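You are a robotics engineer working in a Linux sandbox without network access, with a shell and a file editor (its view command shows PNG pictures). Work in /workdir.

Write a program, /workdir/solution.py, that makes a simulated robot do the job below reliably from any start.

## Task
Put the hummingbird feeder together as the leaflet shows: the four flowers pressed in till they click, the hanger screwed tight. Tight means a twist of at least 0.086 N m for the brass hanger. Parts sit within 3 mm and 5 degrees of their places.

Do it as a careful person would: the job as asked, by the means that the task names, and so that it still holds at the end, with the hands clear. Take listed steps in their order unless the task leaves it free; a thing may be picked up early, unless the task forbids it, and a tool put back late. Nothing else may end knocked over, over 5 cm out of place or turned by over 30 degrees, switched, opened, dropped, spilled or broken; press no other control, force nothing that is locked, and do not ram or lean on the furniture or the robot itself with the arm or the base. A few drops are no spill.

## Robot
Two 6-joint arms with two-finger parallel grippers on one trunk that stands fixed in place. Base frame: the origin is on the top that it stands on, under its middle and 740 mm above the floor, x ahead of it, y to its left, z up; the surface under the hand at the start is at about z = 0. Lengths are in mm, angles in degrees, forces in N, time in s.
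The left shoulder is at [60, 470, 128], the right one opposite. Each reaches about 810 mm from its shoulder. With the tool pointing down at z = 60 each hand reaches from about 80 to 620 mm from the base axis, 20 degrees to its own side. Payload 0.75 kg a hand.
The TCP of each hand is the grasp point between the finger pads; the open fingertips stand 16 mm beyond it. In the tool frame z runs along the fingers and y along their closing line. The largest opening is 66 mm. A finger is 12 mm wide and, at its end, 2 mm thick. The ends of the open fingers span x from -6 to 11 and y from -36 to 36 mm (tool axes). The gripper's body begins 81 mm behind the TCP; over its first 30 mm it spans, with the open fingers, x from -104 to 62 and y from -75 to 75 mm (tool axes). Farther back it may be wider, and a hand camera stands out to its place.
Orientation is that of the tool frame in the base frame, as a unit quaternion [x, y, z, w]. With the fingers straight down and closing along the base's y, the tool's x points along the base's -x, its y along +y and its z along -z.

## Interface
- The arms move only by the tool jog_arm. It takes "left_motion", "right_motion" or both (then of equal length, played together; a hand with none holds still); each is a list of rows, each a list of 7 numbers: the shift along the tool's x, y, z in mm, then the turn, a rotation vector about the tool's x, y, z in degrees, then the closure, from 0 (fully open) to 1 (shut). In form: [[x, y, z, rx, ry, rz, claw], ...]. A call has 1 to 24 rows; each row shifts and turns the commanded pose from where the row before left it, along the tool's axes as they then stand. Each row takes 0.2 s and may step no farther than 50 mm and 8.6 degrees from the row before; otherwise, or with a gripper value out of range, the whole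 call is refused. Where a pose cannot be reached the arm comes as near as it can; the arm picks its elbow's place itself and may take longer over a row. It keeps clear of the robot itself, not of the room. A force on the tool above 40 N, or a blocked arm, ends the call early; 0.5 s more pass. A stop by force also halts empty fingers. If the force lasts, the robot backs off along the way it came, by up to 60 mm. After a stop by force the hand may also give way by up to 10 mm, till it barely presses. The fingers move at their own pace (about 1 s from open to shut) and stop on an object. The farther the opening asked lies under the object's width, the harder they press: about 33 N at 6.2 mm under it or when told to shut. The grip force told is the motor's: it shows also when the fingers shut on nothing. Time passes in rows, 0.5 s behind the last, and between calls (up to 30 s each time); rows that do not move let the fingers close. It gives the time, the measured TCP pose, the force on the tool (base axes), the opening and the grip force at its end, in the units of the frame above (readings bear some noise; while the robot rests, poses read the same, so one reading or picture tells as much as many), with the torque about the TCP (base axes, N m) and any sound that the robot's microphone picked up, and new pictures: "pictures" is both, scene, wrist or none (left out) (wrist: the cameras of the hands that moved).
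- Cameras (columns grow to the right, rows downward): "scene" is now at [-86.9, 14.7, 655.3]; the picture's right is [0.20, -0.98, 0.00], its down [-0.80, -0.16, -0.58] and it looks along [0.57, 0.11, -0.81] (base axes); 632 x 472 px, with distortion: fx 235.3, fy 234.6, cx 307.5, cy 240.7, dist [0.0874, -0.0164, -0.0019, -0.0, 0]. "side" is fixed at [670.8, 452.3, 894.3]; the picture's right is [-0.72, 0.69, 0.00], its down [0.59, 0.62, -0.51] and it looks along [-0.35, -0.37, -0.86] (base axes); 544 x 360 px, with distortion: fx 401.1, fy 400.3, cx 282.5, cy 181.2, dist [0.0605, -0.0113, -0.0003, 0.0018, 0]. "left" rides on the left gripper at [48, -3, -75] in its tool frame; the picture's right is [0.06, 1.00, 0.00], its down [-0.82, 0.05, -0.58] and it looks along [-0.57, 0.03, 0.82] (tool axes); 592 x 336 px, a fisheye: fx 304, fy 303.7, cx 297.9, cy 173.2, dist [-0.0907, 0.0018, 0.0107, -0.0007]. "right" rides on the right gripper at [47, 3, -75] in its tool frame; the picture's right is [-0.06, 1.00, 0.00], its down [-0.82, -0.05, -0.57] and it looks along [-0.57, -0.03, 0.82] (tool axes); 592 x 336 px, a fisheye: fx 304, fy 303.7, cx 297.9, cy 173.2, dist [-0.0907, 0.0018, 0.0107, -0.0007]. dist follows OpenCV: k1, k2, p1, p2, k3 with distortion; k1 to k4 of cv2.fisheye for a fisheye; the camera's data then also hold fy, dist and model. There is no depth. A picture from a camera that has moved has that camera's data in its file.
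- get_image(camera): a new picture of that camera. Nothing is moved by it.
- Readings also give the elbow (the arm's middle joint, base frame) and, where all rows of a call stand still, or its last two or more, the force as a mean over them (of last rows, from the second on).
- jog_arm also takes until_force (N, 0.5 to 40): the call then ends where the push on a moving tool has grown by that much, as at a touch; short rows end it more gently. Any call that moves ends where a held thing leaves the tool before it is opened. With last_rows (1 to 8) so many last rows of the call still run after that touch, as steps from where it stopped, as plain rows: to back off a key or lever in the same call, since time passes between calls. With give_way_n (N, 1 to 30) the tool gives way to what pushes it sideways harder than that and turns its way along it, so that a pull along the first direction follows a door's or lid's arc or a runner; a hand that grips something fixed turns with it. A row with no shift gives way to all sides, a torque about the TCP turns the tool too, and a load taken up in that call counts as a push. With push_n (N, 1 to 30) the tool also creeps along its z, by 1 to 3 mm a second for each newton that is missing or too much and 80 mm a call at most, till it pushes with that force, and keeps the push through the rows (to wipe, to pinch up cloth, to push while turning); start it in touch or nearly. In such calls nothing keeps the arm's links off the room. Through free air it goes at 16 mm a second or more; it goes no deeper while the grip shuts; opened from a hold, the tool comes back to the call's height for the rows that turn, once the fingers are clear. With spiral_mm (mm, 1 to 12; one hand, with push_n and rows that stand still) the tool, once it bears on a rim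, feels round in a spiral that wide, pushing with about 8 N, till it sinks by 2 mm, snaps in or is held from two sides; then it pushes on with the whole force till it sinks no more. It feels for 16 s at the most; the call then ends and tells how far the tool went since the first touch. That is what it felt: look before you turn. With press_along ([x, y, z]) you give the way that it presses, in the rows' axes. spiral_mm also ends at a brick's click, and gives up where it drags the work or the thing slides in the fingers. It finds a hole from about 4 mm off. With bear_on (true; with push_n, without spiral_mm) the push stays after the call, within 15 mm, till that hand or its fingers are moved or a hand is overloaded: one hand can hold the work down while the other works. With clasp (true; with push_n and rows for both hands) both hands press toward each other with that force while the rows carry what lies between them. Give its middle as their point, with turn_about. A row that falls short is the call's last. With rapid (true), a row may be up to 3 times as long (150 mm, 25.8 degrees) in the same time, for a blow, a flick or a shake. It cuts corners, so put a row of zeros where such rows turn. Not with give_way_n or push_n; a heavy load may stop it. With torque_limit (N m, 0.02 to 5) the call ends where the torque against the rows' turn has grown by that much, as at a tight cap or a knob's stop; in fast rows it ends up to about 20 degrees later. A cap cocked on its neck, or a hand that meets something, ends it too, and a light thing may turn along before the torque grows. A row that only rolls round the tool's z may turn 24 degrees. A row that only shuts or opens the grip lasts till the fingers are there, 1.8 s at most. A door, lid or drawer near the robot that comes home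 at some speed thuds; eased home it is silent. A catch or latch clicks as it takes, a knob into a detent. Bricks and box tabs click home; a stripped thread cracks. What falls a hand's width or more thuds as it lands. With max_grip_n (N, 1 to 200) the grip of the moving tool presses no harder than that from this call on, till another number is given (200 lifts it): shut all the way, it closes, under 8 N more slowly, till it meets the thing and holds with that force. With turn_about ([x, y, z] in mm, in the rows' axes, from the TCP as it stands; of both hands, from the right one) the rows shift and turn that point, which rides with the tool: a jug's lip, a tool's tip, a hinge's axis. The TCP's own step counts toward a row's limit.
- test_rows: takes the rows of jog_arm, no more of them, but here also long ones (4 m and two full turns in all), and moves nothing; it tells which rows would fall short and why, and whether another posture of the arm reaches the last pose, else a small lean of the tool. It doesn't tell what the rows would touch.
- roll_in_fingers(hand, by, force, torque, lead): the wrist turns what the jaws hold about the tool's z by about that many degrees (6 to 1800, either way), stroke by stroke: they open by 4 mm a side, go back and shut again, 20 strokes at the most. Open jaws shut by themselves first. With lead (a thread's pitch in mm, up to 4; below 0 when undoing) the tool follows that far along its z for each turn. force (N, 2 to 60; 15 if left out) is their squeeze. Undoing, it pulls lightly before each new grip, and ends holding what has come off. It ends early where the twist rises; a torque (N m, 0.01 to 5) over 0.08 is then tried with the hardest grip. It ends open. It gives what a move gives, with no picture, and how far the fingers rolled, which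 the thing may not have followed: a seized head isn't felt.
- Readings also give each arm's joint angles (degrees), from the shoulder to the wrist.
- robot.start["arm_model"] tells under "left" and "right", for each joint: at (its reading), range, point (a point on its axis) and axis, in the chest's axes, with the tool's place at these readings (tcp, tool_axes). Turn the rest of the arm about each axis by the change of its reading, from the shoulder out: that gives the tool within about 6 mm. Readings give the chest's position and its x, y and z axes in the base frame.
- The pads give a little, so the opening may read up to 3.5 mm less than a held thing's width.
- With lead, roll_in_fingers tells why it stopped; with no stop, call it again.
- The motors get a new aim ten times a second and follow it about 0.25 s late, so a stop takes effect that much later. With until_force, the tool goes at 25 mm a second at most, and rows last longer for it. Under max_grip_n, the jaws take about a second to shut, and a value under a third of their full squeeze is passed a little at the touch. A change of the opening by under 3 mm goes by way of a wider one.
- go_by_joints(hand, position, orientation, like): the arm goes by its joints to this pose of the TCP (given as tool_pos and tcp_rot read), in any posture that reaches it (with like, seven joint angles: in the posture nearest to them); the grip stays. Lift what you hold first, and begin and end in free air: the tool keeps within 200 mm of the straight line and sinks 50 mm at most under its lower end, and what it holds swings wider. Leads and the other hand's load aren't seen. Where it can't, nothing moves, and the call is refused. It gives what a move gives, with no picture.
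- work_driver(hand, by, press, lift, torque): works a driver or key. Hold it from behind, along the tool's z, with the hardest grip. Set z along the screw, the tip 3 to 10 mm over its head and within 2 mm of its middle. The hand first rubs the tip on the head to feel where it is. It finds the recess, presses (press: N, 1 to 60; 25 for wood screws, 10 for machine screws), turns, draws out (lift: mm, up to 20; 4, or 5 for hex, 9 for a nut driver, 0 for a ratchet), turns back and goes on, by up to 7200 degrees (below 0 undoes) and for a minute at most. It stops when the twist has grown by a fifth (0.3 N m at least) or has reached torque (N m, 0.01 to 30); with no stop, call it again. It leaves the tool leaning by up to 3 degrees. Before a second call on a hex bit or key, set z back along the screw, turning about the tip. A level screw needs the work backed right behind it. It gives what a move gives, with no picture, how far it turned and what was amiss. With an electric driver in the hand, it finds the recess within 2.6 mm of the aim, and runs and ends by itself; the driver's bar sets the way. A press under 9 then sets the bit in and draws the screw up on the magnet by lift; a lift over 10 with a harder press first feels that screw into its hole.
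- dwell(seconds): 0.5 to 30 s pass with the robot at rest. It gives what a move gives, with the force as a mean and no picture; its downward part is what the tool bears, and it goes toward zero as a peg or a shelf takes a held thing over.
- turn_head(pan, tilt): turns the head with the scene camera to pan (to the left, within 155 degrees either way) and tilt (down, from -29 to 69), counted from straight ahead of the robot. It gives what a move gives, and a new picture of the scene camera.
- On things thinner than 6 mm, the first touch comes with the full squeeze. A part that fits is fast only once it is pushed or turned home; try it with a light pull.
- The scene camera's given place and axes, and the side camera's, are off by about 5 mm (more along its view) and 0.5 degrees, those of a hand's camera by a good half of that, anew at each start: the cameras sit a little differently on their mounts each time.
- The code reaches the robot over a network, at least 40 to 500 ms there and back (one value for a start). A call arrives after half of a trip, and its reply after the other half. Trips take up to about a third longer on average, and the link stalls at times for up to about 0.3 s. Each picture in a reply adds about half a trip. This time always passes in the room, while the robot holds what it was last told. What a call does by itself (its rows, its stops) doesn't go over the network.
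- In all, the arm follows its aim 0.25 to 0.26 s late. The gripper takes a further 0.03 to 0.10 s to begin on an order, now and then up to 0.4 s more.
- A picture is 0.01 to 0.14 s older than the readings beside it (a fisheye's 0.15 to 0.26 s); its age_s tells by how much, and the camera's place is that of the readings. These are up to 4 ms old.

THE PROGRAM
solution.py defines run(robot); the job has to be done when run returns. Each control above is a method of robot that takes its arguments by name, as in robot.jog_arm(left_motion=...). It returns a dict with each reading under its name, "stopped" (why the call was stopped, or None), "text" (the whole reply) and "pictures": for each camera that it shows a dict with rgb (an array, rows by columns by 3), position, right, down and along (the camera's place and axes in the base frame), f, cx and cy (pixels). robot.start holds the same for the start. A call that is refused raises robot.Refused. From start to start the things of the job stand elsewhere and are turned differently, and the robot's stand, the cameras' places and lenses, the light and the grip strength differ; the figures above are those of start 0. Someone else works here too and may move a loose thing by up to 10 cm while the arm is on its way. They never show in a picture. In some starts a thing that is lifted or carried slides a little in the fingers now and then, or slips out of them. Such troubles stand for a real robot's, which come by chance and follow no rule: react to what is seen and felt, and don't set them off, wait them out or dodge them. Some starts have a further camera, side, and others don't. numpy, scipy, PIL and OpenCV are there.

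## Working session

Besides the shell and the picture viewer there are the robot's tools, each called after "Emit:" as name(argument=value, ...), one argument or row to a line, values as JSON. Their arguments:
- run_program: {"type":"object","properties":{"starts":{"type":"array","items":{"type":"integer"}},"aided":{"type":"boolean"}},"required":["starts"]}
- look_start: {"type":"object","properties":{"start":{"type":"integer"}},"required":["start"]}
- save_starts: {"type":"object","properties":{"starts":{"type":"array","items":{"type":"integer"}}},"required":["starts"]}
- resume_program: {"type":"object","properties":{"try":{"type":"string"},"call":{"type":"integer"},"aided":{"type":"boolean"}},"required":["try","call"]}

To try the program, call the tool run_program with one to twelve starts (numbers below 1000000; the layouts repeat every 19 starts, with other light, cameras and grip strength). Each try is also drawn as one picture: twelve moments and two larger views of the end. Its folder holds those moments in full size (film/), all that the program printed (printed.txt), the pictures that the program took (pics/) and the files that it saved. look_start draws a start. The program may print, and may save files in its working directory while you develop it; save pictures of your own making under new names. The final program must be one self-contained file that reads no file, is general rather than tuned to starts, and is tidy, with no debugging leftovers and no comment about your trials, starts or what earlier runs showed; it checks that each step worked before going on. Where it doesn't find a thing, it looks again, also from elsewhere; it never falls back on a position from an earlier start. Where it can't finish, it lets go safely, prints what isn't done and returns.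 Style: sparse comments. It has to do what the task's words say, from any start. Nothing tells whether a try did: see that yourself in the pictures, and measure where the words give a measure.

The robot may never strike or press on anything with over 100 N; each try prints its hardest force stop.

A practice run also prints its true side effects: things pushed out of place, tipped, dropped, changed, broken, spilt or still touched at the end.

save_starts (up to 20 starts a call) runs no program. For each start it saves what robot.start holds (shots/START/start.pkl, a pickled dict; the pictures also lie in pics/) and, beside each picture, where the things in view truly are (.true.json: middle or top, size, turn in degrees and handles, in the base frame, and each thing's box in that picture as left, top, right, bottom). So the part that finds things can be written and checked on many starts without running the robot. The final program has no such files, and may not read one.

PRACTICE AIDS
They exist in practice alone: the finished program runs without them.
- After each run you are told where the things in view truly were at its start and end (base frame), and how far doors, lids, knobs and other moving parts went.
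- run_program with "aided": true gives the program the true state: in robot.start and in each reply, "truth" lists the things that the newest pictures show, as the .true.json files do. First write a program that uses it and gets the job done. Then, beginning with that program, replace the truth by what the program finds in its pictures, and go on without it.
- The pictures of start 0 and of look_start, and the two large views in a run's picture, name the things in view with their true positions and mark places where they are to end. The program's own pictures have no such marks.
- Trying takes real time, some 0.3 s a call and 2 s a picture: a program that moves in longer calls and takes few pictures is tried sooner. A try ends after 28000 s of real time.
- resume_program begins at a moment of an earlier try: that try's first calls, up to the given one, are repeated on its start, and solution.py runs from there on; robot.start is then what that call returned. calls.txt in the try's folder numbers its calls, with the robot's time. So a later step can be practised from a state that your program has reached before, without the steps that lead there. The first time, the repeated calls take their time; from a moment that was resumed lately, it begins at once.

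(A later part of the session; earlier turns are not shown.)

```bash
cd /workdir && ls && wc -l src/*.py && cat src/a_geom.py src/b_vision.py
```

```text
__pycache__
an1.py
build.sh
dev.py
exp
kin.py
lg.py
mk.sh
mock.py
mont.py
obs.pkl
old
pics
plot.py
runs
shots
show.py
shp.py
solution.py
src
start0
sub.py
summ.py
t1.py
t10.py
t11.py
t12.py
t13.py
t14.py
t15.py
t16.py
t17.py
t18.py
t19.py
t2.py
t20.py
t21.py
t22.py
t23.py
t24.py
t25.py
t26.py
t27.py
t28.py
t29.py
t3.py
t30.py
t4.py
t5.py
t6.py
t7.py
t8.py
t9.py
v
  145 src/a_geom.py
  293 src/b_vision.py
  147 src/c_parts.py
  310 src/d_arm.py
  318 src/e_room.py
  102 src/f_plan.py
  408 src/g_job.py
 1723 total
"""Assembles the hummingbird feeder: cover, four flowers, ant guard cup, brass hanger."""
import copy
from dataclasses import dataclass

import cv2
import numpy as np
from scipy import ndimage
from scipy.spatial import cKDTree
from scipy.spatial.transform import Rotation

EX, EY, UP = np.eye(3)
LEVEL = EX + EY
SKEW = np.cross(np.eye(3), np.eye(3)[:, None]).reshape(3, 9)


class Setback(Exception):
    """A step did not go as planned; the job looks round again and replans."""


# ---------------------------------------------------------------- geometry

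def norm(v):
    return np.sqrt(np.square(v).sum(axis=-1))


def unit(v):
    return np.asarray(v, float) / (norm(v)[..., None] + 1e-30)


def apply(R, v):
    return (R @ np.asarray(v, float)[..., None])[..., 0]


def transpose(R):
    return np.swapaxes(R, -1, -2)


def turn(axis, degrees):
    K = (unit(axis) @ SKEW).reshape(np.shape(axis)[:-1] + (3, 3))
    a = np.radians(degrees)[..., None, None]
    return np.eye(3) + np.sin(a) * K + (1 - np.cos(a)) * (K @ K)


def exp(rotvec):
    return turn(rotvec, np.degrees(norm(rotvec)))


def log(R):
    return Rotation.from_matrix(np.array(R)).as_rotvec()


def angle(a, b):
    return np.degrees(np.arccos(np.clip((unit(a) * unit(b)).sum(axis=-1), -1, 1)))


def swing(a, b):
    """The smallest rotation that takes direction a to direction b."""
    return turn(np.cross(a, unit(b) + [1e-9, 2e-9, 0]), angle(a, b))


def heading(v):
    return np.degrees(np.arctan2(v[..., 1], v[..., 0]))


def wrap(degrees, period=360):
    return (degrees + period / 2) % period - period / 2


def excess(value, limit=0):
    return np.maximum(value - limit, 0)


def combinations(*values):
    return [grid.ravel() for grid in np.meshgrid(*values, indexing='ij')]


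class Pose:
    """A rigid pose, or a batch of them."""

    def __init__(self, p=(0, 0, 0), R=np.eye(3)):
        self.p, self.R = np.asarray(p, float), np.asarray(R, float)
        if self.p.shape[:-1] != self.R.shape[:-2]:
            batch = np.broadcast_shapes(self.p.shape[:-1], self.R.shape[:-2])
            self.p, self.R = np.broadcast_to(self.p, batch + (3,)), np.broadcast_to(self.R, batch + (3, 3))

    def __len__(self):
        return len(self.p)

    def __getitem__(self, index):
        return Pose(self.p[index], self.R[index])

    def __mul__(self, other):
        return Pose(apply(self.R, other.p) + self.p, self.R @ other.R)

    def __call__(self, points):
        points = np.asarray(points, float)
        return points @ transpose(self.R) + (self.p[..., None, :] if points.ndim > 1 else self.p)

    def inv(self):
        return Pose(-apply(transpose(self.R), self.p), transpose(self.R))

    def shifted(self, by):
        return Pose(self.p + by, self.R)

    def backed(self, by):
        return self.shifted(-by * self.axis)

    def error_to(self, other):
        return np.concatenate([other.p - self.p, log(other.R @ transpose(self.R))], axis=-1)

    def moved(self, step):
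        return Pose(self.p + step[..., :3], exp(step[..., 3:]) @ self.R)

    @property
    def axis(self):
        return self.R[..., 2]

    @property
    def yaw(self):
        return heading(self.R[..., 0])

    @property
    def tilt(self):
        return angle(self.axis, UP)


def upright(p, yaw):
    return Pose(p, turn(UP, yaw))


def circle(r, z=0.0, n=48):
    a = np.arange(n) * 2 * np.pi / n
    return np.c_[r * np.cos(a), r * np.sin(a), np.full(n, z)]


def lathe(*profile, n=48):
    return np.vstack([circle(r, z, n) for r, z in profile])


def rod(a, b, n):
    return np.linspace(np.array(a, float), np.array(b, float), n)


def lattice(xs, ys, zs):
    return np.stack(combinations(xs, ys, zs), axis=-1).astype(float)


# ---------------------------------------------------------------- pictures

# Linear colour measures; the least of them falls off where a part of that colour ends.
CHANNELS = {'red': [(1, -1, 0)], 'green': [(-0.5, 1, -0.5)], 'yellow': [(-0.3, 1, -0.85), (0.45, 0, -0.45)],
            'wood': [(1, 0, -1)], 'dark': [(-0.2, -0.3, -0.5)]}
FIXED = 0.02


def disc(size):
    return cv2.getStructuringElement(cv2.MORPH_ELLIPSE, (size, size))


def large_patches(mask, area):
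    _, labels, stats, _ = cv2.connectedComponentsWithStats(np.uint8(mask))
    large = stats[:, cv2.CC_STAT_AREA] > area
    large[0] = False
    return np.uint8(large[labels])


class View:
    """A picture with its camera's pose, and a mask of the pixels that tell nothing."""

    def __init__(self, picture):
        self.rgb = picture['rgb'].astype(np.float32)
        self.f = np.array([picture['f'], picture.get('fy', picture['f'])])
        self.centre = np.array([picture['cx'], picture['cy']])
        self.dist = np.r_[picture.get('dist', []), np.zeros(5)][:5]
        self.fisheye = picture.get('model') == 'fisheye'
        axes = np.array([picture['right'], picture['down'], picture['along']]).T
        self.pose = Pose(picture['position'], exp(log(axes)))
        self.light = float(np.percentile(self.rgb.max(axis=2), 80))
        top, low = self.rgb.max(axis=2), self.rgb.min(axis=2)
        dark = np.uint8((top < 0.42 * self.light) & (top - low < 0.06 * self.light + 0.12 * top))
        self.robot = large_patches(cv2.morphologyEx(dark, cv2.MORPH_OPEN, disc(3)), 1500) * np.uint8(255)
        self.hidden = np.zeros_like(self.robot)
        self.cache = {}

    def project(self, points):
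        return self.pixels(self.pose.inv()(points))

    def pixels(self, rays):
        x, y, z = np.moveaxis(rays, -1, 0)
        k = self.dist
        if self.fisheye:
            r = np.hypot(x, y) + 1e-12
            t = np.minimum(np.arctan2(r, z), 1.6)
            s = t * np.polyval([k[3], k[2], k[1], k[0], 1], t * t) / r
            return np.stack([x * s, y * s], -1) * self.f + self.centre
        z = np.maximum(z, 1e-3)
        x, y = x / z, y / z
        r2 = np.minimum(x * x + y * y, 3)
        s = np.polyval([k[4], k[1], k[0], 1], r2)
        return np.stack([x * s + 2 * k[2] * x * y + k[3] * (r2 + 2 * x * x),
                         y * s + 2 * k[3] * x * y + k[2] * (r2 + 2 * y * y)], -1) * self.f + self.centre

    def channel(self, colour):
        if colour not in self.cache:
            self.cache[colour] = np.min([self.rgb @ np.float32(mix) for mix in CHANNELS[colour]], axis=0) / self.light
        return self.cache[colour]

    def mask(self, colour):
        """255 where the picture has that colour; brass counts as yellow."""
        if (colour, 'mask') not in self.cache:
            r, g, b = np.moveaxis(np.log(cv2.GaussianBlur(self.rgb, (0, 0), 0.6) + 0.05 * self.light), -1, 0)
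            if colour == 'red':
                thin = cv2.morphologyEx(r - g, cv2.MORPH_TOPHAT, disc(7))
                found = (r - g > 0.25 + 2 * np.maximum(g - b, (b - g) / 2)) | (thin > 0.13) & (r > g) & (g - b < 0.04)
            elif colour == 'green':
                found = (g - r > 0.15) & (g - b > 0.1)
            elif colour == 'yellow':
                found = (g - b > 0.2) & (g - b > 1.6 * (r - g) + 0.15) & (r - g > -0.12)
            else:
                found = (r - b > 0.2) & (r - g > 0.05) & (g - b > 0.05)
            self.cache[colour, 'mask'] = np.uint8(found) * np.uint8(255)
        return self.cache[colour, 'mask']

    def distances(self, colour):
        """Each pixel's distance from the nearest border of that colour."""
        if (colour, 'distance') not in self.cache:
            border = cv2.morphologyEx(self.mask(colour), cv2.MORPH_GRADIENT, np.ones((2, 2)))
            self.cache[colour, 'distance'] = cv2.distanceTransform(~border, cv2.DIST_L2, 3)
        return self.cache[colour, 'distance']

    @staticmethod
    def sample(image, uv, outside=0):
        uv = np.float32(uv).reshape(len(uv), -1, 2)
        values = cv2.remap(image, uv, None, cv2.INTER_LINEAR, borderMode=cv2.BORDER_CONSTANT, borderValue=outside)
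        return values[:, 0] if uv.shape[1] == 1 else values

    def shows(self, uv):
        return self.sample(self.hidden, uv, outside=255) == 0

    def silhouette(self, shape, pose, margin=0):
        mask = np.zeros_like(self.hidden)
        for hull in shape.solids:
            corners = cv2.convexHull(np.int32(np.clip(self.project(pose(hull)), -3000, 3000) * 8))
            cv2.fillConvexPoly(mask, corners, 255, shift=3)
        for line, radius in shape.tubes:
            line = pose(line)
            width = 2 * radius * self.f[0] / norm(line - self.pose.p).mean()
            corners = np.int32(np.clip(self.project(line), -3000, 3000) * 8)
            cv2.polylines(mask, [corners], False, 255, int(np.clip(width, 1, 99)), shift=3)
        return cv2.dilate(mask, disc(2 * margin + 1))

    def overlap(self, shape, pose):
        """How well the model's silhouette and the patch of its colour cover each other, from 0 to 1."""
        model = self.silhouette(shape, pose) & ~self.hidden & ~self.robot
        patch = self.mask(shape.colour) & self.silhouette(shape, pose, 8) & ~self.hidden
        return np.count_nonzero(model & patch) / (np.count_nonzero(model | patch) + 1)

    def without(self, things, margin=2):
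        """The same view with these (shape, pose) pairs masked out."""
        view = copy.copy(self)
        for shape, pose in things:
            view.hidden = view.hidden | self.silhouette(shape, pose, margin)
        return view

    def without_robot(self):
        view = copy.copy(self)
        view.hidden = self.hidden | cv2.dilate(self.robot, disc(5))
        return view


class Shape:
    """A part's model: convex pieces and tubes give its outline, rims are round edges within it.

    A drum (radius, height) hides the tubes behind it; an inset is a piece of another colour.
    Of a polished part only the top keeps its colour when seen from above."""

    def __init__(self, colour, hulls=(), tubes=(), rims=(), drum=None, inset=None, top=None):
        self.colour, self.hulls, self.tubes, self.rims = colour, list(hulls), list(tubes), list(rims)
        self.drum, self.inset, self.top = drum, inset, top
        self.solids = self.hulls + (inset.hulls if inset else [])
        if drum:
            self.solids.append(lathe((drum[0], 0), drum))
        self.points = np.vstack(self.solids + [line for line, _ in self.tubes])
        self.middle = (self.points.min(axis=0) + self.points.max(axis=0)) / 2
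        self.radius = norm(self.points[:, :2]).max()

    def behind_drum(self, points, eye):
        radius, height = self.drum or (0, 0)
        sight = eye - points
        top = np.clip((height - points[:, 2]) / np.maximum(sight[:, 2], 1e-6), 0, 1)
        nearest = np.clip(-(points * sight)[:, :2].sum(axis=1) / norm(sight[:, :2]) ** 2, 0, top)
        return norm((points + nearest[:, None] * sight)[:, :2]) < radius

    def shows_top_only(self, eye):
        return self.top and angle(eye - self.top[0][0] * UP, UP) < 28

    def edges(self, eye, step):
        """Edge points seen from the eye, about step radians apart, and their outward normals."""
        look = swing(UP, self.middle - eye)
        found, fences = [], []
        for hull in self.top if self.shows_top_only(eye) else self.hulls:
            local = (hull - eye) @ look
            corners = hull[cv2.convexHull(np.float32(1e3 * local[:, :2] / local[:, 2:]), returnPoints=False)[:, 0]]
            after = np.roll(corners, -1, axis=0)
            normals = np.cross(unit(after - eye), unit(corners - eye))
            ends = np.cumsum(norm(normals))
            at = np.arange(step / 2, ends[-1], step)
            k = np.searchsorted(ends, at)
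            back = ((ends[k] - at) / norm(normals)[k])[:, None]
            fences.append(unit(normals))
            found.append((after[k] + back * (corners[k] - after[k]), fences[-1][k]))
        for line, radius in self.tubes:
            sights = unit(line - eye)
            side = unit(np.cross(np.gradient(line, axis=0), sights))
            walked = np.cumsum(norm(np.gradient(sights, axis=0))) // step
            spaced = (np.diff(walked, prepend=-1) > 0) & ~self.behind_drum(line, eye)
            found += [((line + radius * s)[spaced], s[spaced]) for s in (side, -side)]
        points, normals = (np.vstack(x) for x in zip(*found))
        beside = unit(unit(points - eye) + np.reshape([0.15, 1], (2, 1, 1)) * step * normals)
        free = np.ones(len(points), bool)
        for fence in fences:
            free &= (beside @ fence.T).max(axis=2).min(axis=0) > 0
        for line, radius in self.tubes:
            free &= (beside @ unit(line - eye).T < np.cos(radius / norm(line - eye))).all(axis=(0, 2))
        found = [(points[free], normals[free])]
        for x, y, z, radius, outward in self.rims:
            if eye[2] - z > 0.3 * norm(eye - [x, y, z]):
                radial = circle(1, n=max(10, int(2 * np.pi * radius / norm(eye - [x, y, z]) / step)))
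                ring = [x, y, z] + radius * radial
                found.append((ring, outward * unit(np.cross(np.cross(UP, radial), eye - ring))))
        return tuple(np.vstack(x) for x in zip(*found))


def match_edges(view, shape, pose, reach):
    """Visible model edge points, their normals, and how many pixels off the picture has them (nan if nowhere)."""
    camera = pose.inv() * view.pose
    f = view.f[0]
    points, normals = shape.edges(camera.p, 3 / f)
    offsets = np.arange(-reach - 2.5, reach + 2.6, 0.5)
    if not len(points):
        return points, normals, np.zeros(0)
    uv = view.pixels((unit(points - camera.p)[:, None] + normals[:, None] * offsets[:, None] / f) @ camera.R)
    blind = ~view.shows(uv)
    seen = ~blind[:, len(offsets) // 2 - 3:len(offsets) // 2 + 4].any(axis=1)
    profile = view.sample(view.channel(shape.colour), uv)
    drop = np.zeros_like(profile)
    drop[:, 2:-2] = profile[:, :-4] - profile[:, 4:]
    usable = ~ndimage.maximum_filter1d(blind, 7, axis=1) & (abs(offsets) <= reach)
    if shape.colour != 'dark':
        seen &= view.sample(view.robot, uv[:, len(offsets) // 2 - 3]) < 128
        coloured = view.sample(view.mask(shape.colour), uv) > 60
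        usable &= np.roll(ndimage.maximum_filter1d(coloured, 7, axis=1), 2, axis=1)
    usable &= drop >= ndimage.maximum_filter1d(drop, 3, axis=1)
    best = np.argmax(drop * usable / (1 + (offsets / reach) ** 2), axis=1)
    rows = np.arange(len(best))
    near = np.clip(best[:, None] + np.arange(-3, 4), 0, len(offsets) - 1)
    weight = np.maximum(drop[rows[:, None], near] - 0.5 * drop[rows, best][:, None], 0) + 1e-9
    off = (weight * offsets[near]).sum(axis=1) / weight.sum(axis=1)
    off[~usable[rows, best] | (drop[rows, best] < 0.03)] = np.nan
    return points[seen], normals[seen], off[seen]


class Fit:
    """A fitted pose, with the number and the share of the model's edge points that the pictures bear out."""

    def __init__(self, shape, pose, share=0.0, count=0, info=None):
        self.shape, self.pose, self.share, self.count, self.info = shape, pose, share, count, info

    def good(self, share=0.55, count=20):
        return self.share >= share and self.count >= count

    def merit(self):
        return self.share * self.count

    def spread(self, view):
        """Its covariance about the part's middle; distance and tilt suffer most from edges that are seen a little off."""
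        sight = self.pose(self.shape.middle) - view.pose.p
        pixel = norm(sight) / view.f[0]
        doubt = (0.2 + 8 * (1 - self.share) ** 2 + bool(self.shape.top)) * pixel / self.shape.radius
        floor = np.diag(np.square([0.2 * pixel] * 3 + [2 * doubt] * 3))
        floor[:3, :3] += np.outer(sight, sight) * doubt ** 2
        return np.linalg.inv(self.info + np.diag([1e-4] * 3 + [1] * 3)) + floor


def fit(view, shape, guess, reach=10, slack=15, tilt=6, spin=30, yaw=0):
    """Moves the model from the guess onto the view's edges.

    Reach is in pixels and slack in mm; tilt, spin (about its axis) and yaw (about the vertical) are in degrees."""
    slack = np.ones(3) * slack
    if shape.shows_top_only(guess.inv()(view.pose.p)):
        slack[2] = tilt = FIXED
    freedoms = np.radians(np.vstack([tilt * np.eye(3), spin * guess.axis, yaw * UP]))
    prior = np.zeros((6, 6))
    prior[:3, :3] = np.diag(1 / np.square(slack))
    prior[3:, 3:] = np.linalg.inv(freedoms.T @ freedoms)
    centre, back = Pose(shape.middle), Pose(-shape.middle)
    pose = start = guess * centre
    for span in [r for r in (24, 24, 16, 10, 10, 6, 4) if r <= reach] + [3, 2, 2]:
        rows = []
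        for piece in filter(None, (shape, shape.inset)):
            points, normals, off = match_edges(view, piece, pose * back, span)
            arms, normals = (points - shape.middle) @ pose.R.T, normals @ pose.R.T
            scale = view.f[0] / norm(arms + pose.p - view.pose.p)
            rows.append(np.c_[np.c_[normals, np.cross(arms, normals)] * scale[:, None], off])
        rows = np.vstack(rows)
        matched = rows[np.isfinite(rows[:, 6])]
        if len(matched) < 8:
            return Fit(shape, guess)
        J, off = matched[:, :6], matched[:, 6]
        move, noise = np.zeros(6), max(0.5, span / 4)
        for scale in (2, 1, 0.7, 0.5):
            weight = 1 / (1 + ((off - J @ move) / (scale * span / 2.5)) ** 2) ** 2 / noise ** 2
            info = J.T @ (J * weight[:, None])
            move = np.linalg.solve(info + prior, J.T @ (weight * off) + prior @ pose.error_to(start))
        pose = pose.moved(move)
    count = int((abs(off - J @ move) < 1).sum())
    return Fit(shape, pose * back, count / len(rows), count, info)


def search(view, shape, guesses, radius, keep=3, **options):
    """The best fit from the likeliest of these guesses, each tried at level shifts up to that radius."""
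    ranked = []
    for guess in guesses:
        eye = guess.inv()(view.pose.p)
        scale = norm(eye - shape.middle) / view.f[0]
        points = guess(shape.edges(eye, 3 / view.f[0])[0])
        points = points[::len(points) // 70 + 1]
        pitch = max(2.5 * scale, radius / 14)
        ticks = np.arange(-int(radius / pitch), int(radius / pitch) + 1) * pitch
        shifts = lattice(ticks, ticks, 0)
        shifts = shifts[norm(shifts) <= radius]
        uv = view.project(points + shifts[:, None])
        cost = np.minimum(view.sample(view.distances(shape.colour), uv) / (2 * pitch / scale), 1)
        cost = np.where(view.shows(uv), cost, 0.6).mean(axis=1) + 0.05 * norm(shifts) / (radius + 1)
        ranked.append((cost.min(), guess.shifted(shifts[np.argmin(cost)]), pitch / scale))
    ranked.sort(key=lambda entry: entry[0])
    fits = [fit(view, shape, guess, reach=max(6, 2.5 * pitch), **options) for _, guess, pitch in ranked[:keep]]
    return max(fits, key=Fit.merit)
```

```bash
cd /workdir && cat src/c_parts.py src/d_arm.py
```

```text
# ---------------------------------------------------------------- parts

@dataclass(eq=False)
class Grip:
    """A way to pinch a part on its axis, with the closing line square to that axis."""
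    height: float       # on the part's axis
    pinch: tuple        # where that point lies in the tool frame
    width: float
    opening: float
    leans: tuple        # least and greatest angle between the tool and the part's axis
    cost: float = 0
    yaw: float = None   # of the hand against the part, where the part is not round there


@dataclass(eq=False)
class Kind:
    name: str
    shape: Shape
    outline: list       # (radius, height) of discs that wrap it
    footprint: tuple    # radii between which it shows its colour from above
    marks: tuple        # heights at which it shows most of that colour
    period: float       # it looks the same when turned by this
    grips: list
    tilts: tuple = (0,)
    count: int = 1
    mouth: float = 0    # its height above the table where it first meets the feeder
    seat: float = 0     # and where it ends
    max_lean: float = 40

    def __post_init__(self):
        self.radius = max(radius for radius, _ in self.outline)
        self.holds = [(grip, lean) for grip in self.grips for lean in range(grip.leans[0], grip.leans[1] + 1, 5)]

    def resting(self, point, tilt, yaw, spin=90):
        """Its pose with its middle over that point of a surface."""
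        R = turn(UP, yaw) @ turn(EY, tilt) @ turn(UP, spin)
        return Pose(point - R @ self.shape.middle * LEVEL - min((self.shape.points @ R[2]).min(), 0) * UP, R)


@dataclass(eq=False)
class Thing:
    kind: Kind
    pose: Pose
    place: int = None   # its number in the calibration

    def __post_init__(self):
        self.shape = self.kind.shape


PLATE_TOP, BOARD_TOP = 12.5, 16.0
BOARD_HALF = np.array([105.0, 65.0])
PORTS = circle(47.9, 0, 4)
PERCH = circle(91.9, 13, 300)
PETAL = np.vstack([Pose([7.54, 0, 23.3], turn(EY, -5.3))(lathe((1, -0.67), (1, 0.67), n=32) * [7.22, 7.35, 1]),
                   circle(10.2, 18.2, 20)[[-2, -1, 0, 1, 2]], [[0, 0, 18.2], [0, 0, 22.25]]])
BOARD = Shape('wood', [lattice([-1, 1], [-1, 1], [0, 1]) * [*BOARD_HALF, BOARD_TOP]])

BASIN = Kind('basin',
             Shape('red', drum=(75, 32), inset=Shape('yellow', [lathe((2.55, 49), (2.55, 77.8), n=16)]),
                   tubes=[(PERCH, 2.4)] + [(rod([76, 0, 13], [88, 0, 13], 8) @ turn(UP, 60 * k), 3.03) for k in range(6)]),
             outline=[(70, 0), (95, 15), (75, 31), (5, 78)], footprint=(86, 98), marks=(12,), period=60,
             grips=[Grip(63, (3, 0, 8), 5.5, 30, (-15, 30))])
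COVER = Kind('cover',
             Shape('red', [lathe((73.4, 0), (74.8, 10.6), (72.4, PLATE_TOP), n=120), lathe((16.7, 11), (16.7, 28.7))],
                   rims=[(0, 0, 28.7, 3.65, -1)] + [(x, y, PLATE_TOP, 5.5, -1) for x, y, _ in PORTS]),
             outline=[(75, 0), (75, PLATE_TOP), (17, 28)], footprint=(0, 70), marks=(12,), period=90,
             grips=[Grip(22, (3, 0, 9), 33, 56, (-15, 15))], mouth=68, seat=19.6)
FLOWER = Kind('flower',
              Shape('yellow', [lathe((2.6, 0), (4.44, 2.36), (4.73, 9.1), n=24), lathe((10.1, 9.1), (10.05, 19), n=32)]
                    + [PETAL @ turn(UP, 72 * k) for k in range(5)], rims=[(0, 0, 20.4, 2.7, -1)]),
              outline=[(5, 0), (10, 9), (15, 19), (15, 24)], footprint=(0, 11), marks=(16,), period=72,
              grips=[Grip(21.5, (3, 0, 8), 27, 46, (-90, 90)), Grip(21.5, (3.5, 0, 12.5), 27, 46, (-10, 10), cost=8),
                     Grip(12.5, (3.5, 0, 12.5), 20, 36, (105, 255))],
              tilts=(0, 74, 180), count=4, mouth=32, seat=23)
CUP = Kind('ant guard cup',
           Shape('green', [lathe((20, 0), (23.8, 22))], rims=[(0, 0, 22, 20.5, -1), (0, 0, 22, 7.5, 1), (0, 0, 22, 3.45, -1)]),
           outline=[(21, 0), (24, 22)], footprint=(0, 20), marks=(14,), period=20,
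           grips=[Grip(15, (3, 0, 9), 45, 66, (-180, 175))], tilts=(0, 80, 180), mouth=77.5, seat=48.3)
RING = Grip(66, (0, 0, -4), 4.7, 36, (-30, 30), yaw=0)
HANGER = Kind('hanger',
              Shape('yellow', [lathe((9.1, 0), (9.1, 20.9), (2.14, 25.2), n=32)],
                    [(circle(14.9, 0, 120)[:, [0, 2, 1]] + 66.1 * UP, 2.43), (rod([0, 0, 25.2], [0, 0, 51.2], 32), 2.14)],
                    top=[lathe((9.4, 20.9), (2.14, 25.2), n=32)]),
              outline=[(9, 0), (9, 25), (5, 42), (17, 66), (12, 83)], footprint=(0, 8), marks=(12, 66), period=180,
              grips=[RING, Grip(35, (3.5, 0, 12), 4.3, 30, (-135, -45), yaw=90), Grip(34, (3.5, 0, 12), 4.3, 30, (55, 135), yaw=90)],
              tilts=(0, 96), mouth=77.5, seat=70.3, max_lean=0)
FINGERTIPS = Grip(23, (3.7, 0, 16), 0, 10, (0, 0))
STEPS = (COVER, FLOWER, CUP, HANGER)
COVER_ON_BASIN = Shape('red', COVER.shape.hulls, [(PERCH - COVER.seat * UP, 2.4)], COVER.shape.rims, (75, PLATE_TOP),
                       Shape('yellow', [BASIN.shape.inset.points - COVER.seat * UP]))


def turned_right(view, kind, found):
    """The fit of the basin or the cover, turned onto its spokes or ports if they show clearly somewhere else."""
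    if kind is BASIN:
        spokes = np.vstack([circle(r, 14, 6) for r in (79, 82, 85, 87)])
        red, other = np.vstack([spokes, spokes]), np.vstack([spokes @ turn(UP, 5), spokes @ turn(UP, -5)])
    elif kind is COVER:
        red, other = ((PORTS[:, None] + circle(r, PLATE_TOP, 12)).reshape(-1, 3) for r in (7.5, 3.5))
    else:
        return found
    spins = np.arange(-kind.period / 2, kind.period / 2, 1.5)
    red, other = (view.project((found.pose * Pose(R=turn(UP, spins)))(points)) for points in (red, other))
    step = np.clip(view.sample(view.channel('red'), red) - view.sample(view.channel('red'), other), -0.1, 0.1)
    clarity = (step * view.shows(red) * view.shows(other)).sum(axis=1)
    if clarity.max() < 0.5 + 1.3 * clarity[abs(spins) < 2].max():
        return found
    return fit(view, found.shape, found.pose * upright([0, 0, 0], spins[np.argmax(clarity)]), reach=6, spin=3)


def locate(view, thing, radius, shift=0, **options):
    """The thing's fit near where it was; if that is poor, the best one within that radius."""
    guess = thing.pose.shifted(shift)
    found = fit(view, thing.shape, guess, **options)
    if found.good(0.8):
        return found
    spins = range(0, 180, 15) if thing.kind is HANGER and guess.tilt < 20 else [0]
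    guesses = [guess * upright([0, 0, 0], spin) for spin in spins]
    return max(found, search(view, thing.shape, guesses, radius, **options), key=Fit.merit)


def recognise(view, kinds, point, supports):
    """The thing of one of these kinds that best explains the colour seen toward that point, if any does.

    supports(point, doubt) gives the heights of what it might rest on."""
    best, best_score = None, 0.25
    eye = view.pose.p
    for kind in kinds:
        big = kind.radius > 50
        for tilt, support in ((tilt, support) for tilt in kind.tilts for support in supports(point, 45)):
            spins = np.arange(0, kind.period, 22.5)
            if tilt % 180:
                turns = zip(*combinations(np.arange(0, 360, 22.5), spins[::2] if kind is FLOWER else 90))
            else:
                turns = ((0, spin) for spin in spins)
            guesses = []
            for pose in (kind.resting(support * UP, tilt, yaw, spin) for yaw, spin in turns):
                for mark in pose(np.outer(kind.marks, UP)):
                    guesses.append(pose.shifted(eye + (point - eye) * (mark[2] - eye[2]) / (point[2] - eye[2]) - mark))
            found = search(view, kind.shape, guesses, 30 if big else 12, keep=10 if tilt % 180 else 3,
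                           tilt=8 if big else 2, yaw=12, slack=(15, 15, 15 if big else 2))
            score = found.share * (1 if big else view.overlap(kind.shape, found.pose))
            if found.good(0.6, 30) and score > best_score and support in supports(found.pose(kind.shape.middle), 3):
                best, best_score = (kind, turned_right(view, kind, found)), score
    return best


# ---------------------------------------------------------------- arms

# By joint, in degrees: how far friction lets it trail its aim without load, how far it sags at full stretch, how far it may misread.
BAND = np.array([0.25, 0.14, 0.19, 0.05, 0.05, 0.23])
SAG = np.array([0.0, 1.55, 0.7, 0.3, 0.27, 0.0])
BIAS_SPREAD = np.array([1.2, 0.8, 0.8, 3.0, 2.0, 2.5])
STIFFNESS = np.array([43, 265, 227, 10.4, 37, 10.4]) * 1e3 * np.radians(1) ** 2
OPENING = 66.0
SIGHT = unit([-0.42, 0, 0.89])

# One finger in the tool frame, with y counted from its pad: the corners of its tip, then those of its root.
FINGER = np.array([[-1.2, 0, 16], [8.7, 0, 16], [8.7, 1.83, 16], [-1.2, 1.83, 16],
                   [-28.85, 7.7, -60], [17, 7.7, -40], [19.75, 26.65, -40], [-28.85, 26.65, -60]])
KNUCKLE = lathe((10.6, 4), (10.6, 29), n=24)[:, [0, 2, 1]] + [14, 0, -46]


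def hand_turn(yaw, lean=0.0):
    """Fingers down with the camera facing the way of yaw; lean swings the tips that way too."""
    return turn(UP, yaw) @ turn(EY, 180 - lean)


def both_fingers(points, width):
    return [(points + width / 2 * EY) * [1, side, 1] for side in (1, -1)]


def fingers(width):
    return Shape('dark', both_fingers(FINGER, width) + both_fingers(KNUCKLE, width))


def balls(points, radius):
    points = np.reshape(points, (-1, 3))
    return np.c_[points, np.full(len(points), radius)]


def hand_balls(*widths):
    """Balls (x, y, z, radius) that outline the hand at these openings."""
    edges = FINGER[:4] + np.reshape([0, 0.08, 0.17, 0.3, 0.5, 0.75, 1], (-1, 1, 1)) * (FINGER[4:] - FINGER[:4])
    body = [balls(lattice(np.linspace(-104, 62, 8), np.linspace(-75, 75, 7), -81), 10), balls([48, 0, -75], 27),
            balls(lattice(np.linspace(-104, 62, 4), np.linspace(-75, 75, 4), -125), 14), balls([0, 0, -190], 55)]
    return np.vstack(body + [balls(both_fingers(edges, width), 0) for width in widths]
                     + [balls(both_fingers(KNUCKLE.mean(axis=0), width), 16) for width in widths])


class Chain:
    """Nominal kinematics of one arm, with all joints at zero when it points straight up."""

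    def __init__(self, model, chest):
        points = np.array(model['point']) + chest
        self.shoulder = points[1]
        upper, fore = points[3] - points[1], points[5] - points[3]
        self.bend = angle(upper, UP) * np.sign(upper[:2] @ (upper + fore)[:2]) - model['at'][1]
        self.upper, self.fore, self.hand = norm(upper), norm(fore), norm(np.array(model['tcp']) + chest - points[5])
        self.low, self.high = np.delete(model['range'], 2, axis=0).T
        self.low[2] = self.bend + 3

    def frames(self, q):
        q = np.moveaxis(q, -1, 0)
        R1 = turn(UP, q[0])
        R3 = R1 @ turn(EY, q[1] + q[2])
        R5 = R3 @ turn(UP, q[3]) @ turn(EY, q[4])
        elbow = self.shoulder + self.upper * (R1 @ turn(EY, q[1] + self.bend))[..., 2]
        wrist = elbow + self.fore * R3[..., 2]
        axes = [UP, R1[..., 1], R1[..., 1], R3[..., 2], R5[..., 1], R5[..., 2]]
        points = [self.shoulder, self.shoulder, elbow, wrist, wrist, wrist]
        return Pose(wrist + self.hand * R5[..., 2], R5 @ turn(UP, q[5])), axes, points

    def pose(self, q):
        return self.frames(q)[0]

    def jacobian(self, q, point):
        _, axes, points = self.frames(q)
        return np.radians(np.c_[np.cross(axes, point - np.array(points)), axes].T)

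    def sag(self, q):
        pose, axes, points = self.frames(q)
        links = ((points[1] + points[2]) / 2, 0.8, 2), ((points[2] + points[3]) / 2, 0.9, 4), ((points[3] + pose.p) / 2, 0.9, 6)
        load = sum(mass * np.cross(axes, place - np.array(points))[:, 2] * (np.arange(6) < joints) for place, mass, joints in links)
        return SAG * load / [1, 1160, 495, 90, 90, 1]

    def band(self, q):
        return BAND + 0.5 * abs(self.sag(q))

    def joints(self, pose, roll_near=0.0):
        """Joint angles for the pose; out of reach, those that point the stretched arm at it."""
        wrist = pose.p - self.hand * pose.axis - self.shoulder
        a, b, d = self.upper, self.fore, norm(wrist)
        swivel = heading(wrist)
        lift = angle(wrist, UP) - np.degrees(np.arccos(np.clip((a * a + d * d - b * b) / (2 * a * d), -1, 1))) - self.bend
        elbow = np.degrees(np.arccos(np.clip((d * d - a * a - b * b) / (2 * a * b), -1, 1))) + self.bend
        W = transpose(turn(UP, swivel) @ turn(EY, lift + elbow)) @ pose.R
        roll = roll_near + wrap(180 - heading(W[..., 2, :]) - roll_near)
        return np.stack([swivel, lift, elbow, heading(W[..., 2]), angle(W[..., 2], UP), roll], axis=-1)

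    def allows(self, q, margin=0):
        return ((q > self.low + margin) & (q < self.high - margin)).all(axis=-1)

    def strain(self, pose):
        """A cost that grows toward the arm's limits and is infinite beyond."""
        q = self.joints(pose)
        cost = ((q[..., 3] / 60) ** 2 + (q[..., 5] / 100) ** 2 + (excess(45, q[..., 4]) / 12) ** 2
                + (excess(self.bend + 45, q[..., 2]) / 10) ** 2)
        return np.where(self.allows(q, np.array([20, 4, 21, 55, 7, 15])) & (q[..., 4] > 15), cost, np.inf)

    def within_reach(self, pose):
        wrist = pose.p - self.hand * pose.axis - self.shoulder
        reach = np.sqrt(excess((self.upper + self.fore - 6) ** 2, wrist[..., 2] ** 2))
        return pose.shifted(-unit(wrist * LEVEL) * excess(norm(wrist * LEVEL), reach)[..., None])


class Arm:
    """One arm. q is what its joints read, aim what they were told, and bias how far they truly lie from q."""

    def __init__(self, robot, side, both):
        self.robot, self.side, self.both = robot, side, both
        self.chain = Chain(robot.start['arm_model'][side], np.array(robot.start['chest position']))
        self.home = Pose(self.chain.shoulder + [240, 0, 100], hand_turn(0))
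        self.bias, self.trim, self.play = np.zeros((3, 6))
        self.opening, self.heard = OPENING, ''
        self.held = self.grip = self.in_hand = None
        self.read(robot.start)
        self.aim, self.in_step = self.q + self.chain.sag(self.q), False
        self.told_mount = self.mount = self.chain.pose(self.q).inv() * View(robot.start['pictures'][side]).pose

    def read(self, reply):
        tool = Pose(reply[self.side + '_tool_pos'], Rotation.from_quat(reply[self.side + '_tcp_rot']).as_matrix())
        self.q = self.chain.joints(tool)
        self.width = reply[self.side + '_grip_width']
        self.twist = -tool.axis @ reply[self.side + '_torque']

    def take(self, reply):
        self.heard += str(reply.get('heard') or '')
        for arm in self.both:
            arm.read(reply)

    @property
    def pose(self):
        return self.chain.pose(self.q + self.bias)

    @property
    def holding(self):
        return self.opening == 0 and self.width > max(2, self.grip.width - 12)

    def balls(self):
        """The outline of the hand and what it holds, in the tool frame."""
        load = [balls(self.in_hand(lathe(*self.held.kind.outline, n=16)), 0)] if self.held else []
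        return np.vstack([hand_balls(max(self.width, self.opening))] + load)

    def rows_to(self, aim):
        rolls = np.array_equal(aim[:5], self.aim[:5])
        for n in range(1, 200):
            poses = self.chain.pose(np.linspace(self.aim, aim, n + 1))
            steps = poses[:-1].inv() * poses[1:]
            turns = np.degrees(log(steps.R))
            if norm(steps.p).max() < 42 and norm(turns).max() < (20 if rolls else 8):
                return np.c_[steps.p, turns].round(4).tolist()

    def send(self, aims, wait=2):
        """Runs the command through these joint angles, then lets some rows pass."""
        rows = []
        for aim in aims:
            rows += self.rows_to(aim)
            self.play, self.aim = self.within_band(self.play + aim - self.aim, aim), aim
        rows = [row + [1 - self.opening / OPENING] for row in rows + [[0] * 6] * wait]
        for first in range(0, len(rows), 24):
            reply = self.robot.jog_arm(**{self.side + '_motion': rows[first:first + 24]})
            self.take(reply)
            if reply['stopped'] or 'out of reach' in reply['text']:
                self.aim = self.q + self.chain.sag(self.q) * ('now the measured one' not in reply['text'])
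                self.in_step = False
                raise Setback(f"the {self.side} arm stopped: {reply['stopped'] or 'out of reach'}")

    def within_band(self, play, q):
        return np.clip(play, -self.chain.band(q), self.chain.band(q))

    def resting_aim(self, q):
        return q + self.trim + self.chain.sag(q)

    def follow(self, path, wait=2, learn=True):
        """Leads the joints along the path, ahead of their friction and sag."""
        aims, play, last = [], self.play, self.q
        for q in path - self.bias:
            moved = abs(q - last) > 0.04
            play, last = np.where(moved, self.chain.band(q) * np.sign(q - last), play), np.where(moved, q, last)
            aims.append(self.resting_aim(q) + play)
        self.send(aims, wait)
        if learn:
            self.trim = self.trim + 0.5 * np.clip(path[-1] - self.bias - self.q, -0.8, 0.8)

    def line(self, pose, step=10, wait=2, learn=True):
        error = self.pose.error_to(pose)
        n = int(max(norm(error[:3]) / step, np.degrees(norm(error[3:])) / 5)) + 1
        path = self.chain.joints(self.pose.moved(np.linspace(0, error, n + 1)[1:]), self.q[5])
        if not self.chain.allows(path - self.bias).all() or abs(path[-1, 3] - self.q[3]) > 120:
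            raise Setback(f'the {self.side} arm cannot reach')
        self.follow(path, wait, learn)

    def settle(self, pose, within):
        for _ in range(3):
            error = self.pose.error_to(pose)
            if norm(error[:3]) > within or np.degrees(norm(error[3:])) > 2:
                self.line(pose)

    def turn_joints(self, change, rows=1):
        """Turns only these joints, so that the others stay stuck where they are."""
        slack = (self.chain.band(self.aim) * np.sign(change) - self.play) * (change != 0)
        self.send(np.linspace(self.aim + slack, self.aim + slack + change, rows + 1)[1:])

    def nudge(self, point, shift):
        """Shifts a point that rides with the hand sideways by the two light wrist joints, which stick least."""
        goal, local = point + shift, self.pose.inv()(point)
        for _ in range(3):
            point = self.pose(local)
            if norm((goal - point)[:2]) < 0.3:
                break
            J = self.chain.jacobian(self.q + self.bias, point)[:2, 3:5]
            self.turn_joints(np.r_[0, 0, 0, np.linalg.solve(J.T @ J + 0.1 * np.eye(2), J.T @ (goal - point)[:2]), 0])

    def dip_per_degree(self, point):
        return self.chain.jacobian(self.q + self.bias, point)[:3, 1]

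    def dip(self, point, depth):
        self.turn_joints(np.r_[0, -depth / self.dip_per_degree(point)[2], 0, 0, 0, 0], rows=4)

    def pushing_aim(self, q, force):
        """The aim that makes the hand at q press straight down with that force."""
        return self.resting_aim(q) - force * self.chain.jacobian(q, self.chain.pose(q).p)[2] / STIFFNESS

    def press(self, force):
        self.send(np.linspace(self.aim, self.pushing_aim(self.q, force), 4)[1:], wait=1)

    def open(self, width):
        self.opening = width
        self.send([], wait=1)

    def go_home_by_joints(self):
        """Also makes the command known again after a stop."""
        aim = self.chain.joints(self.home)
        self.take(self.robot.go_by_joints(hand=self.side, position=self.home.p.tolist(), like=np.insert(aim, 2, 0).tolist(),
                                          orientation=Rotation.from_matrix(self.home.R).as_quat().tolist()))
        self.aim, self.trim, self.in_step = aim, np.zeros(6), True
        self.play = self.within_band(aim - self.resting_aim(self.q), aim)

    def look(self):
        view = View(self.robot.get_image(camera=self.side)['pictures'][self.side])
        view.q, view.pose = self.q, self.pose * self.mount
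        return view.without([(fingers(self.width), self.pose)])

    def find_fingers(self):
        """Sets the camera's place on the hand by where it sees the open fingers."""
        view = View(self.robot.get_image(camera=self.side)['pictures'][self.side])
        view.pose = self.told_mount
        view.hidden[:] = 255
        view.hidden[:215, 90:-90] = view.hidden[:300, 200:-200] = 0
        found = fit(view, fingers(self.width), Pose(), reach=24, slack=3, tilt=0.3, spin=0.3)
        if found.good(0.7):
            self.mount = found.pose.inv() * self.told_mount


class Calibration:
    """Learns both arms' joint biases from their views of big parts that stand on the table."""

    def __init__(self, arms):
        self.arms, self.places, self.sights = arms, [], []
        for arm in arms:
            arm.bias = np.zeros(6)

    def add(self, thing, sights):
        """Takes (arm, view, fit) triples of one moment; False if they contradict the earlier ones and are left out."""
        seen, kept = sights[0][2].pose, len(self.sights)
        if thing.place is None or norm((seen.p - thing.pose.p)[:2]) > 25:
            thing.place = len(self.places)
            self.places.append(np.array([*seen.p[:2], seen.yaw]))
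        middle = Pose(thing.shape.middle)
        for arm, view, found in sights:
            weight = np.linalg.inv(found.spread(view) + np.diag(np.square([0.5] * 3 + [0.003] * 3)))
            self.sights.append((arm, view.q, arm.mount * view.pose.inv() * found.pose * middle, middle, weight, thing.place))
        agreed = self.solve() < 250
        if not agreed:
            del self.sights[kept:]
            self.solve()
        for arm, view, _ in sights:
            view.pose = arm.chain.pose(view.q + arm.bias) * arm.mount
        return agreed

    def pose(self, place):
        return upright([*self.places[place][:2], 0], self.places[place][2])

    def solve(self):
        """Gives the worst view's squared misfit."""
        n = 12 + 3 * len(self.places)
        for _ in range(5):
            H, g, worst = np.diag(np.r_[np.tile(BIAS_SPREAD, 2) ** -2.0, np.full(n - 12, 1e-6)]), np.zeros(n), 0
            g[:12] = -H[:12, :12] @ np.concatenate([arm.bias for arm in self.arms])
            for arm, q, in_hand, middle, weight, place in self.sights:
                seen = arm.chain.pose(q + arm.bias) * in_hand
                error = seen.error_to(self.pose(place) * middle)
                J = np.zeros((6, n))
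                first = 6 * self.arms.index(arm)
                J[:, first:first + 6] = arm.chain.jacobian(q + arm.bias, seen.p)
                J[[0, 1, 5], 12 + 3 * place + np.arange(3)] = -1, -1, -np.radians(1)
                misfit = error @ weight @ error
                weighted = J.T @ weight / np.sqrt(1 + misfit / 20)
                H, g, worst = H + weighted @ J, g + weighted @ error, max(worst, misfit)
            step = np.linalg.solve(H, g)
            for k, arm in enumerate(self.arms):
                arm.bias = arm.bias + step[6 * k:6 * k + 6]
            self.places = [place + move for place, move in zip(self.places, step[12:].reshape(-1, 3))]
        return worst
```

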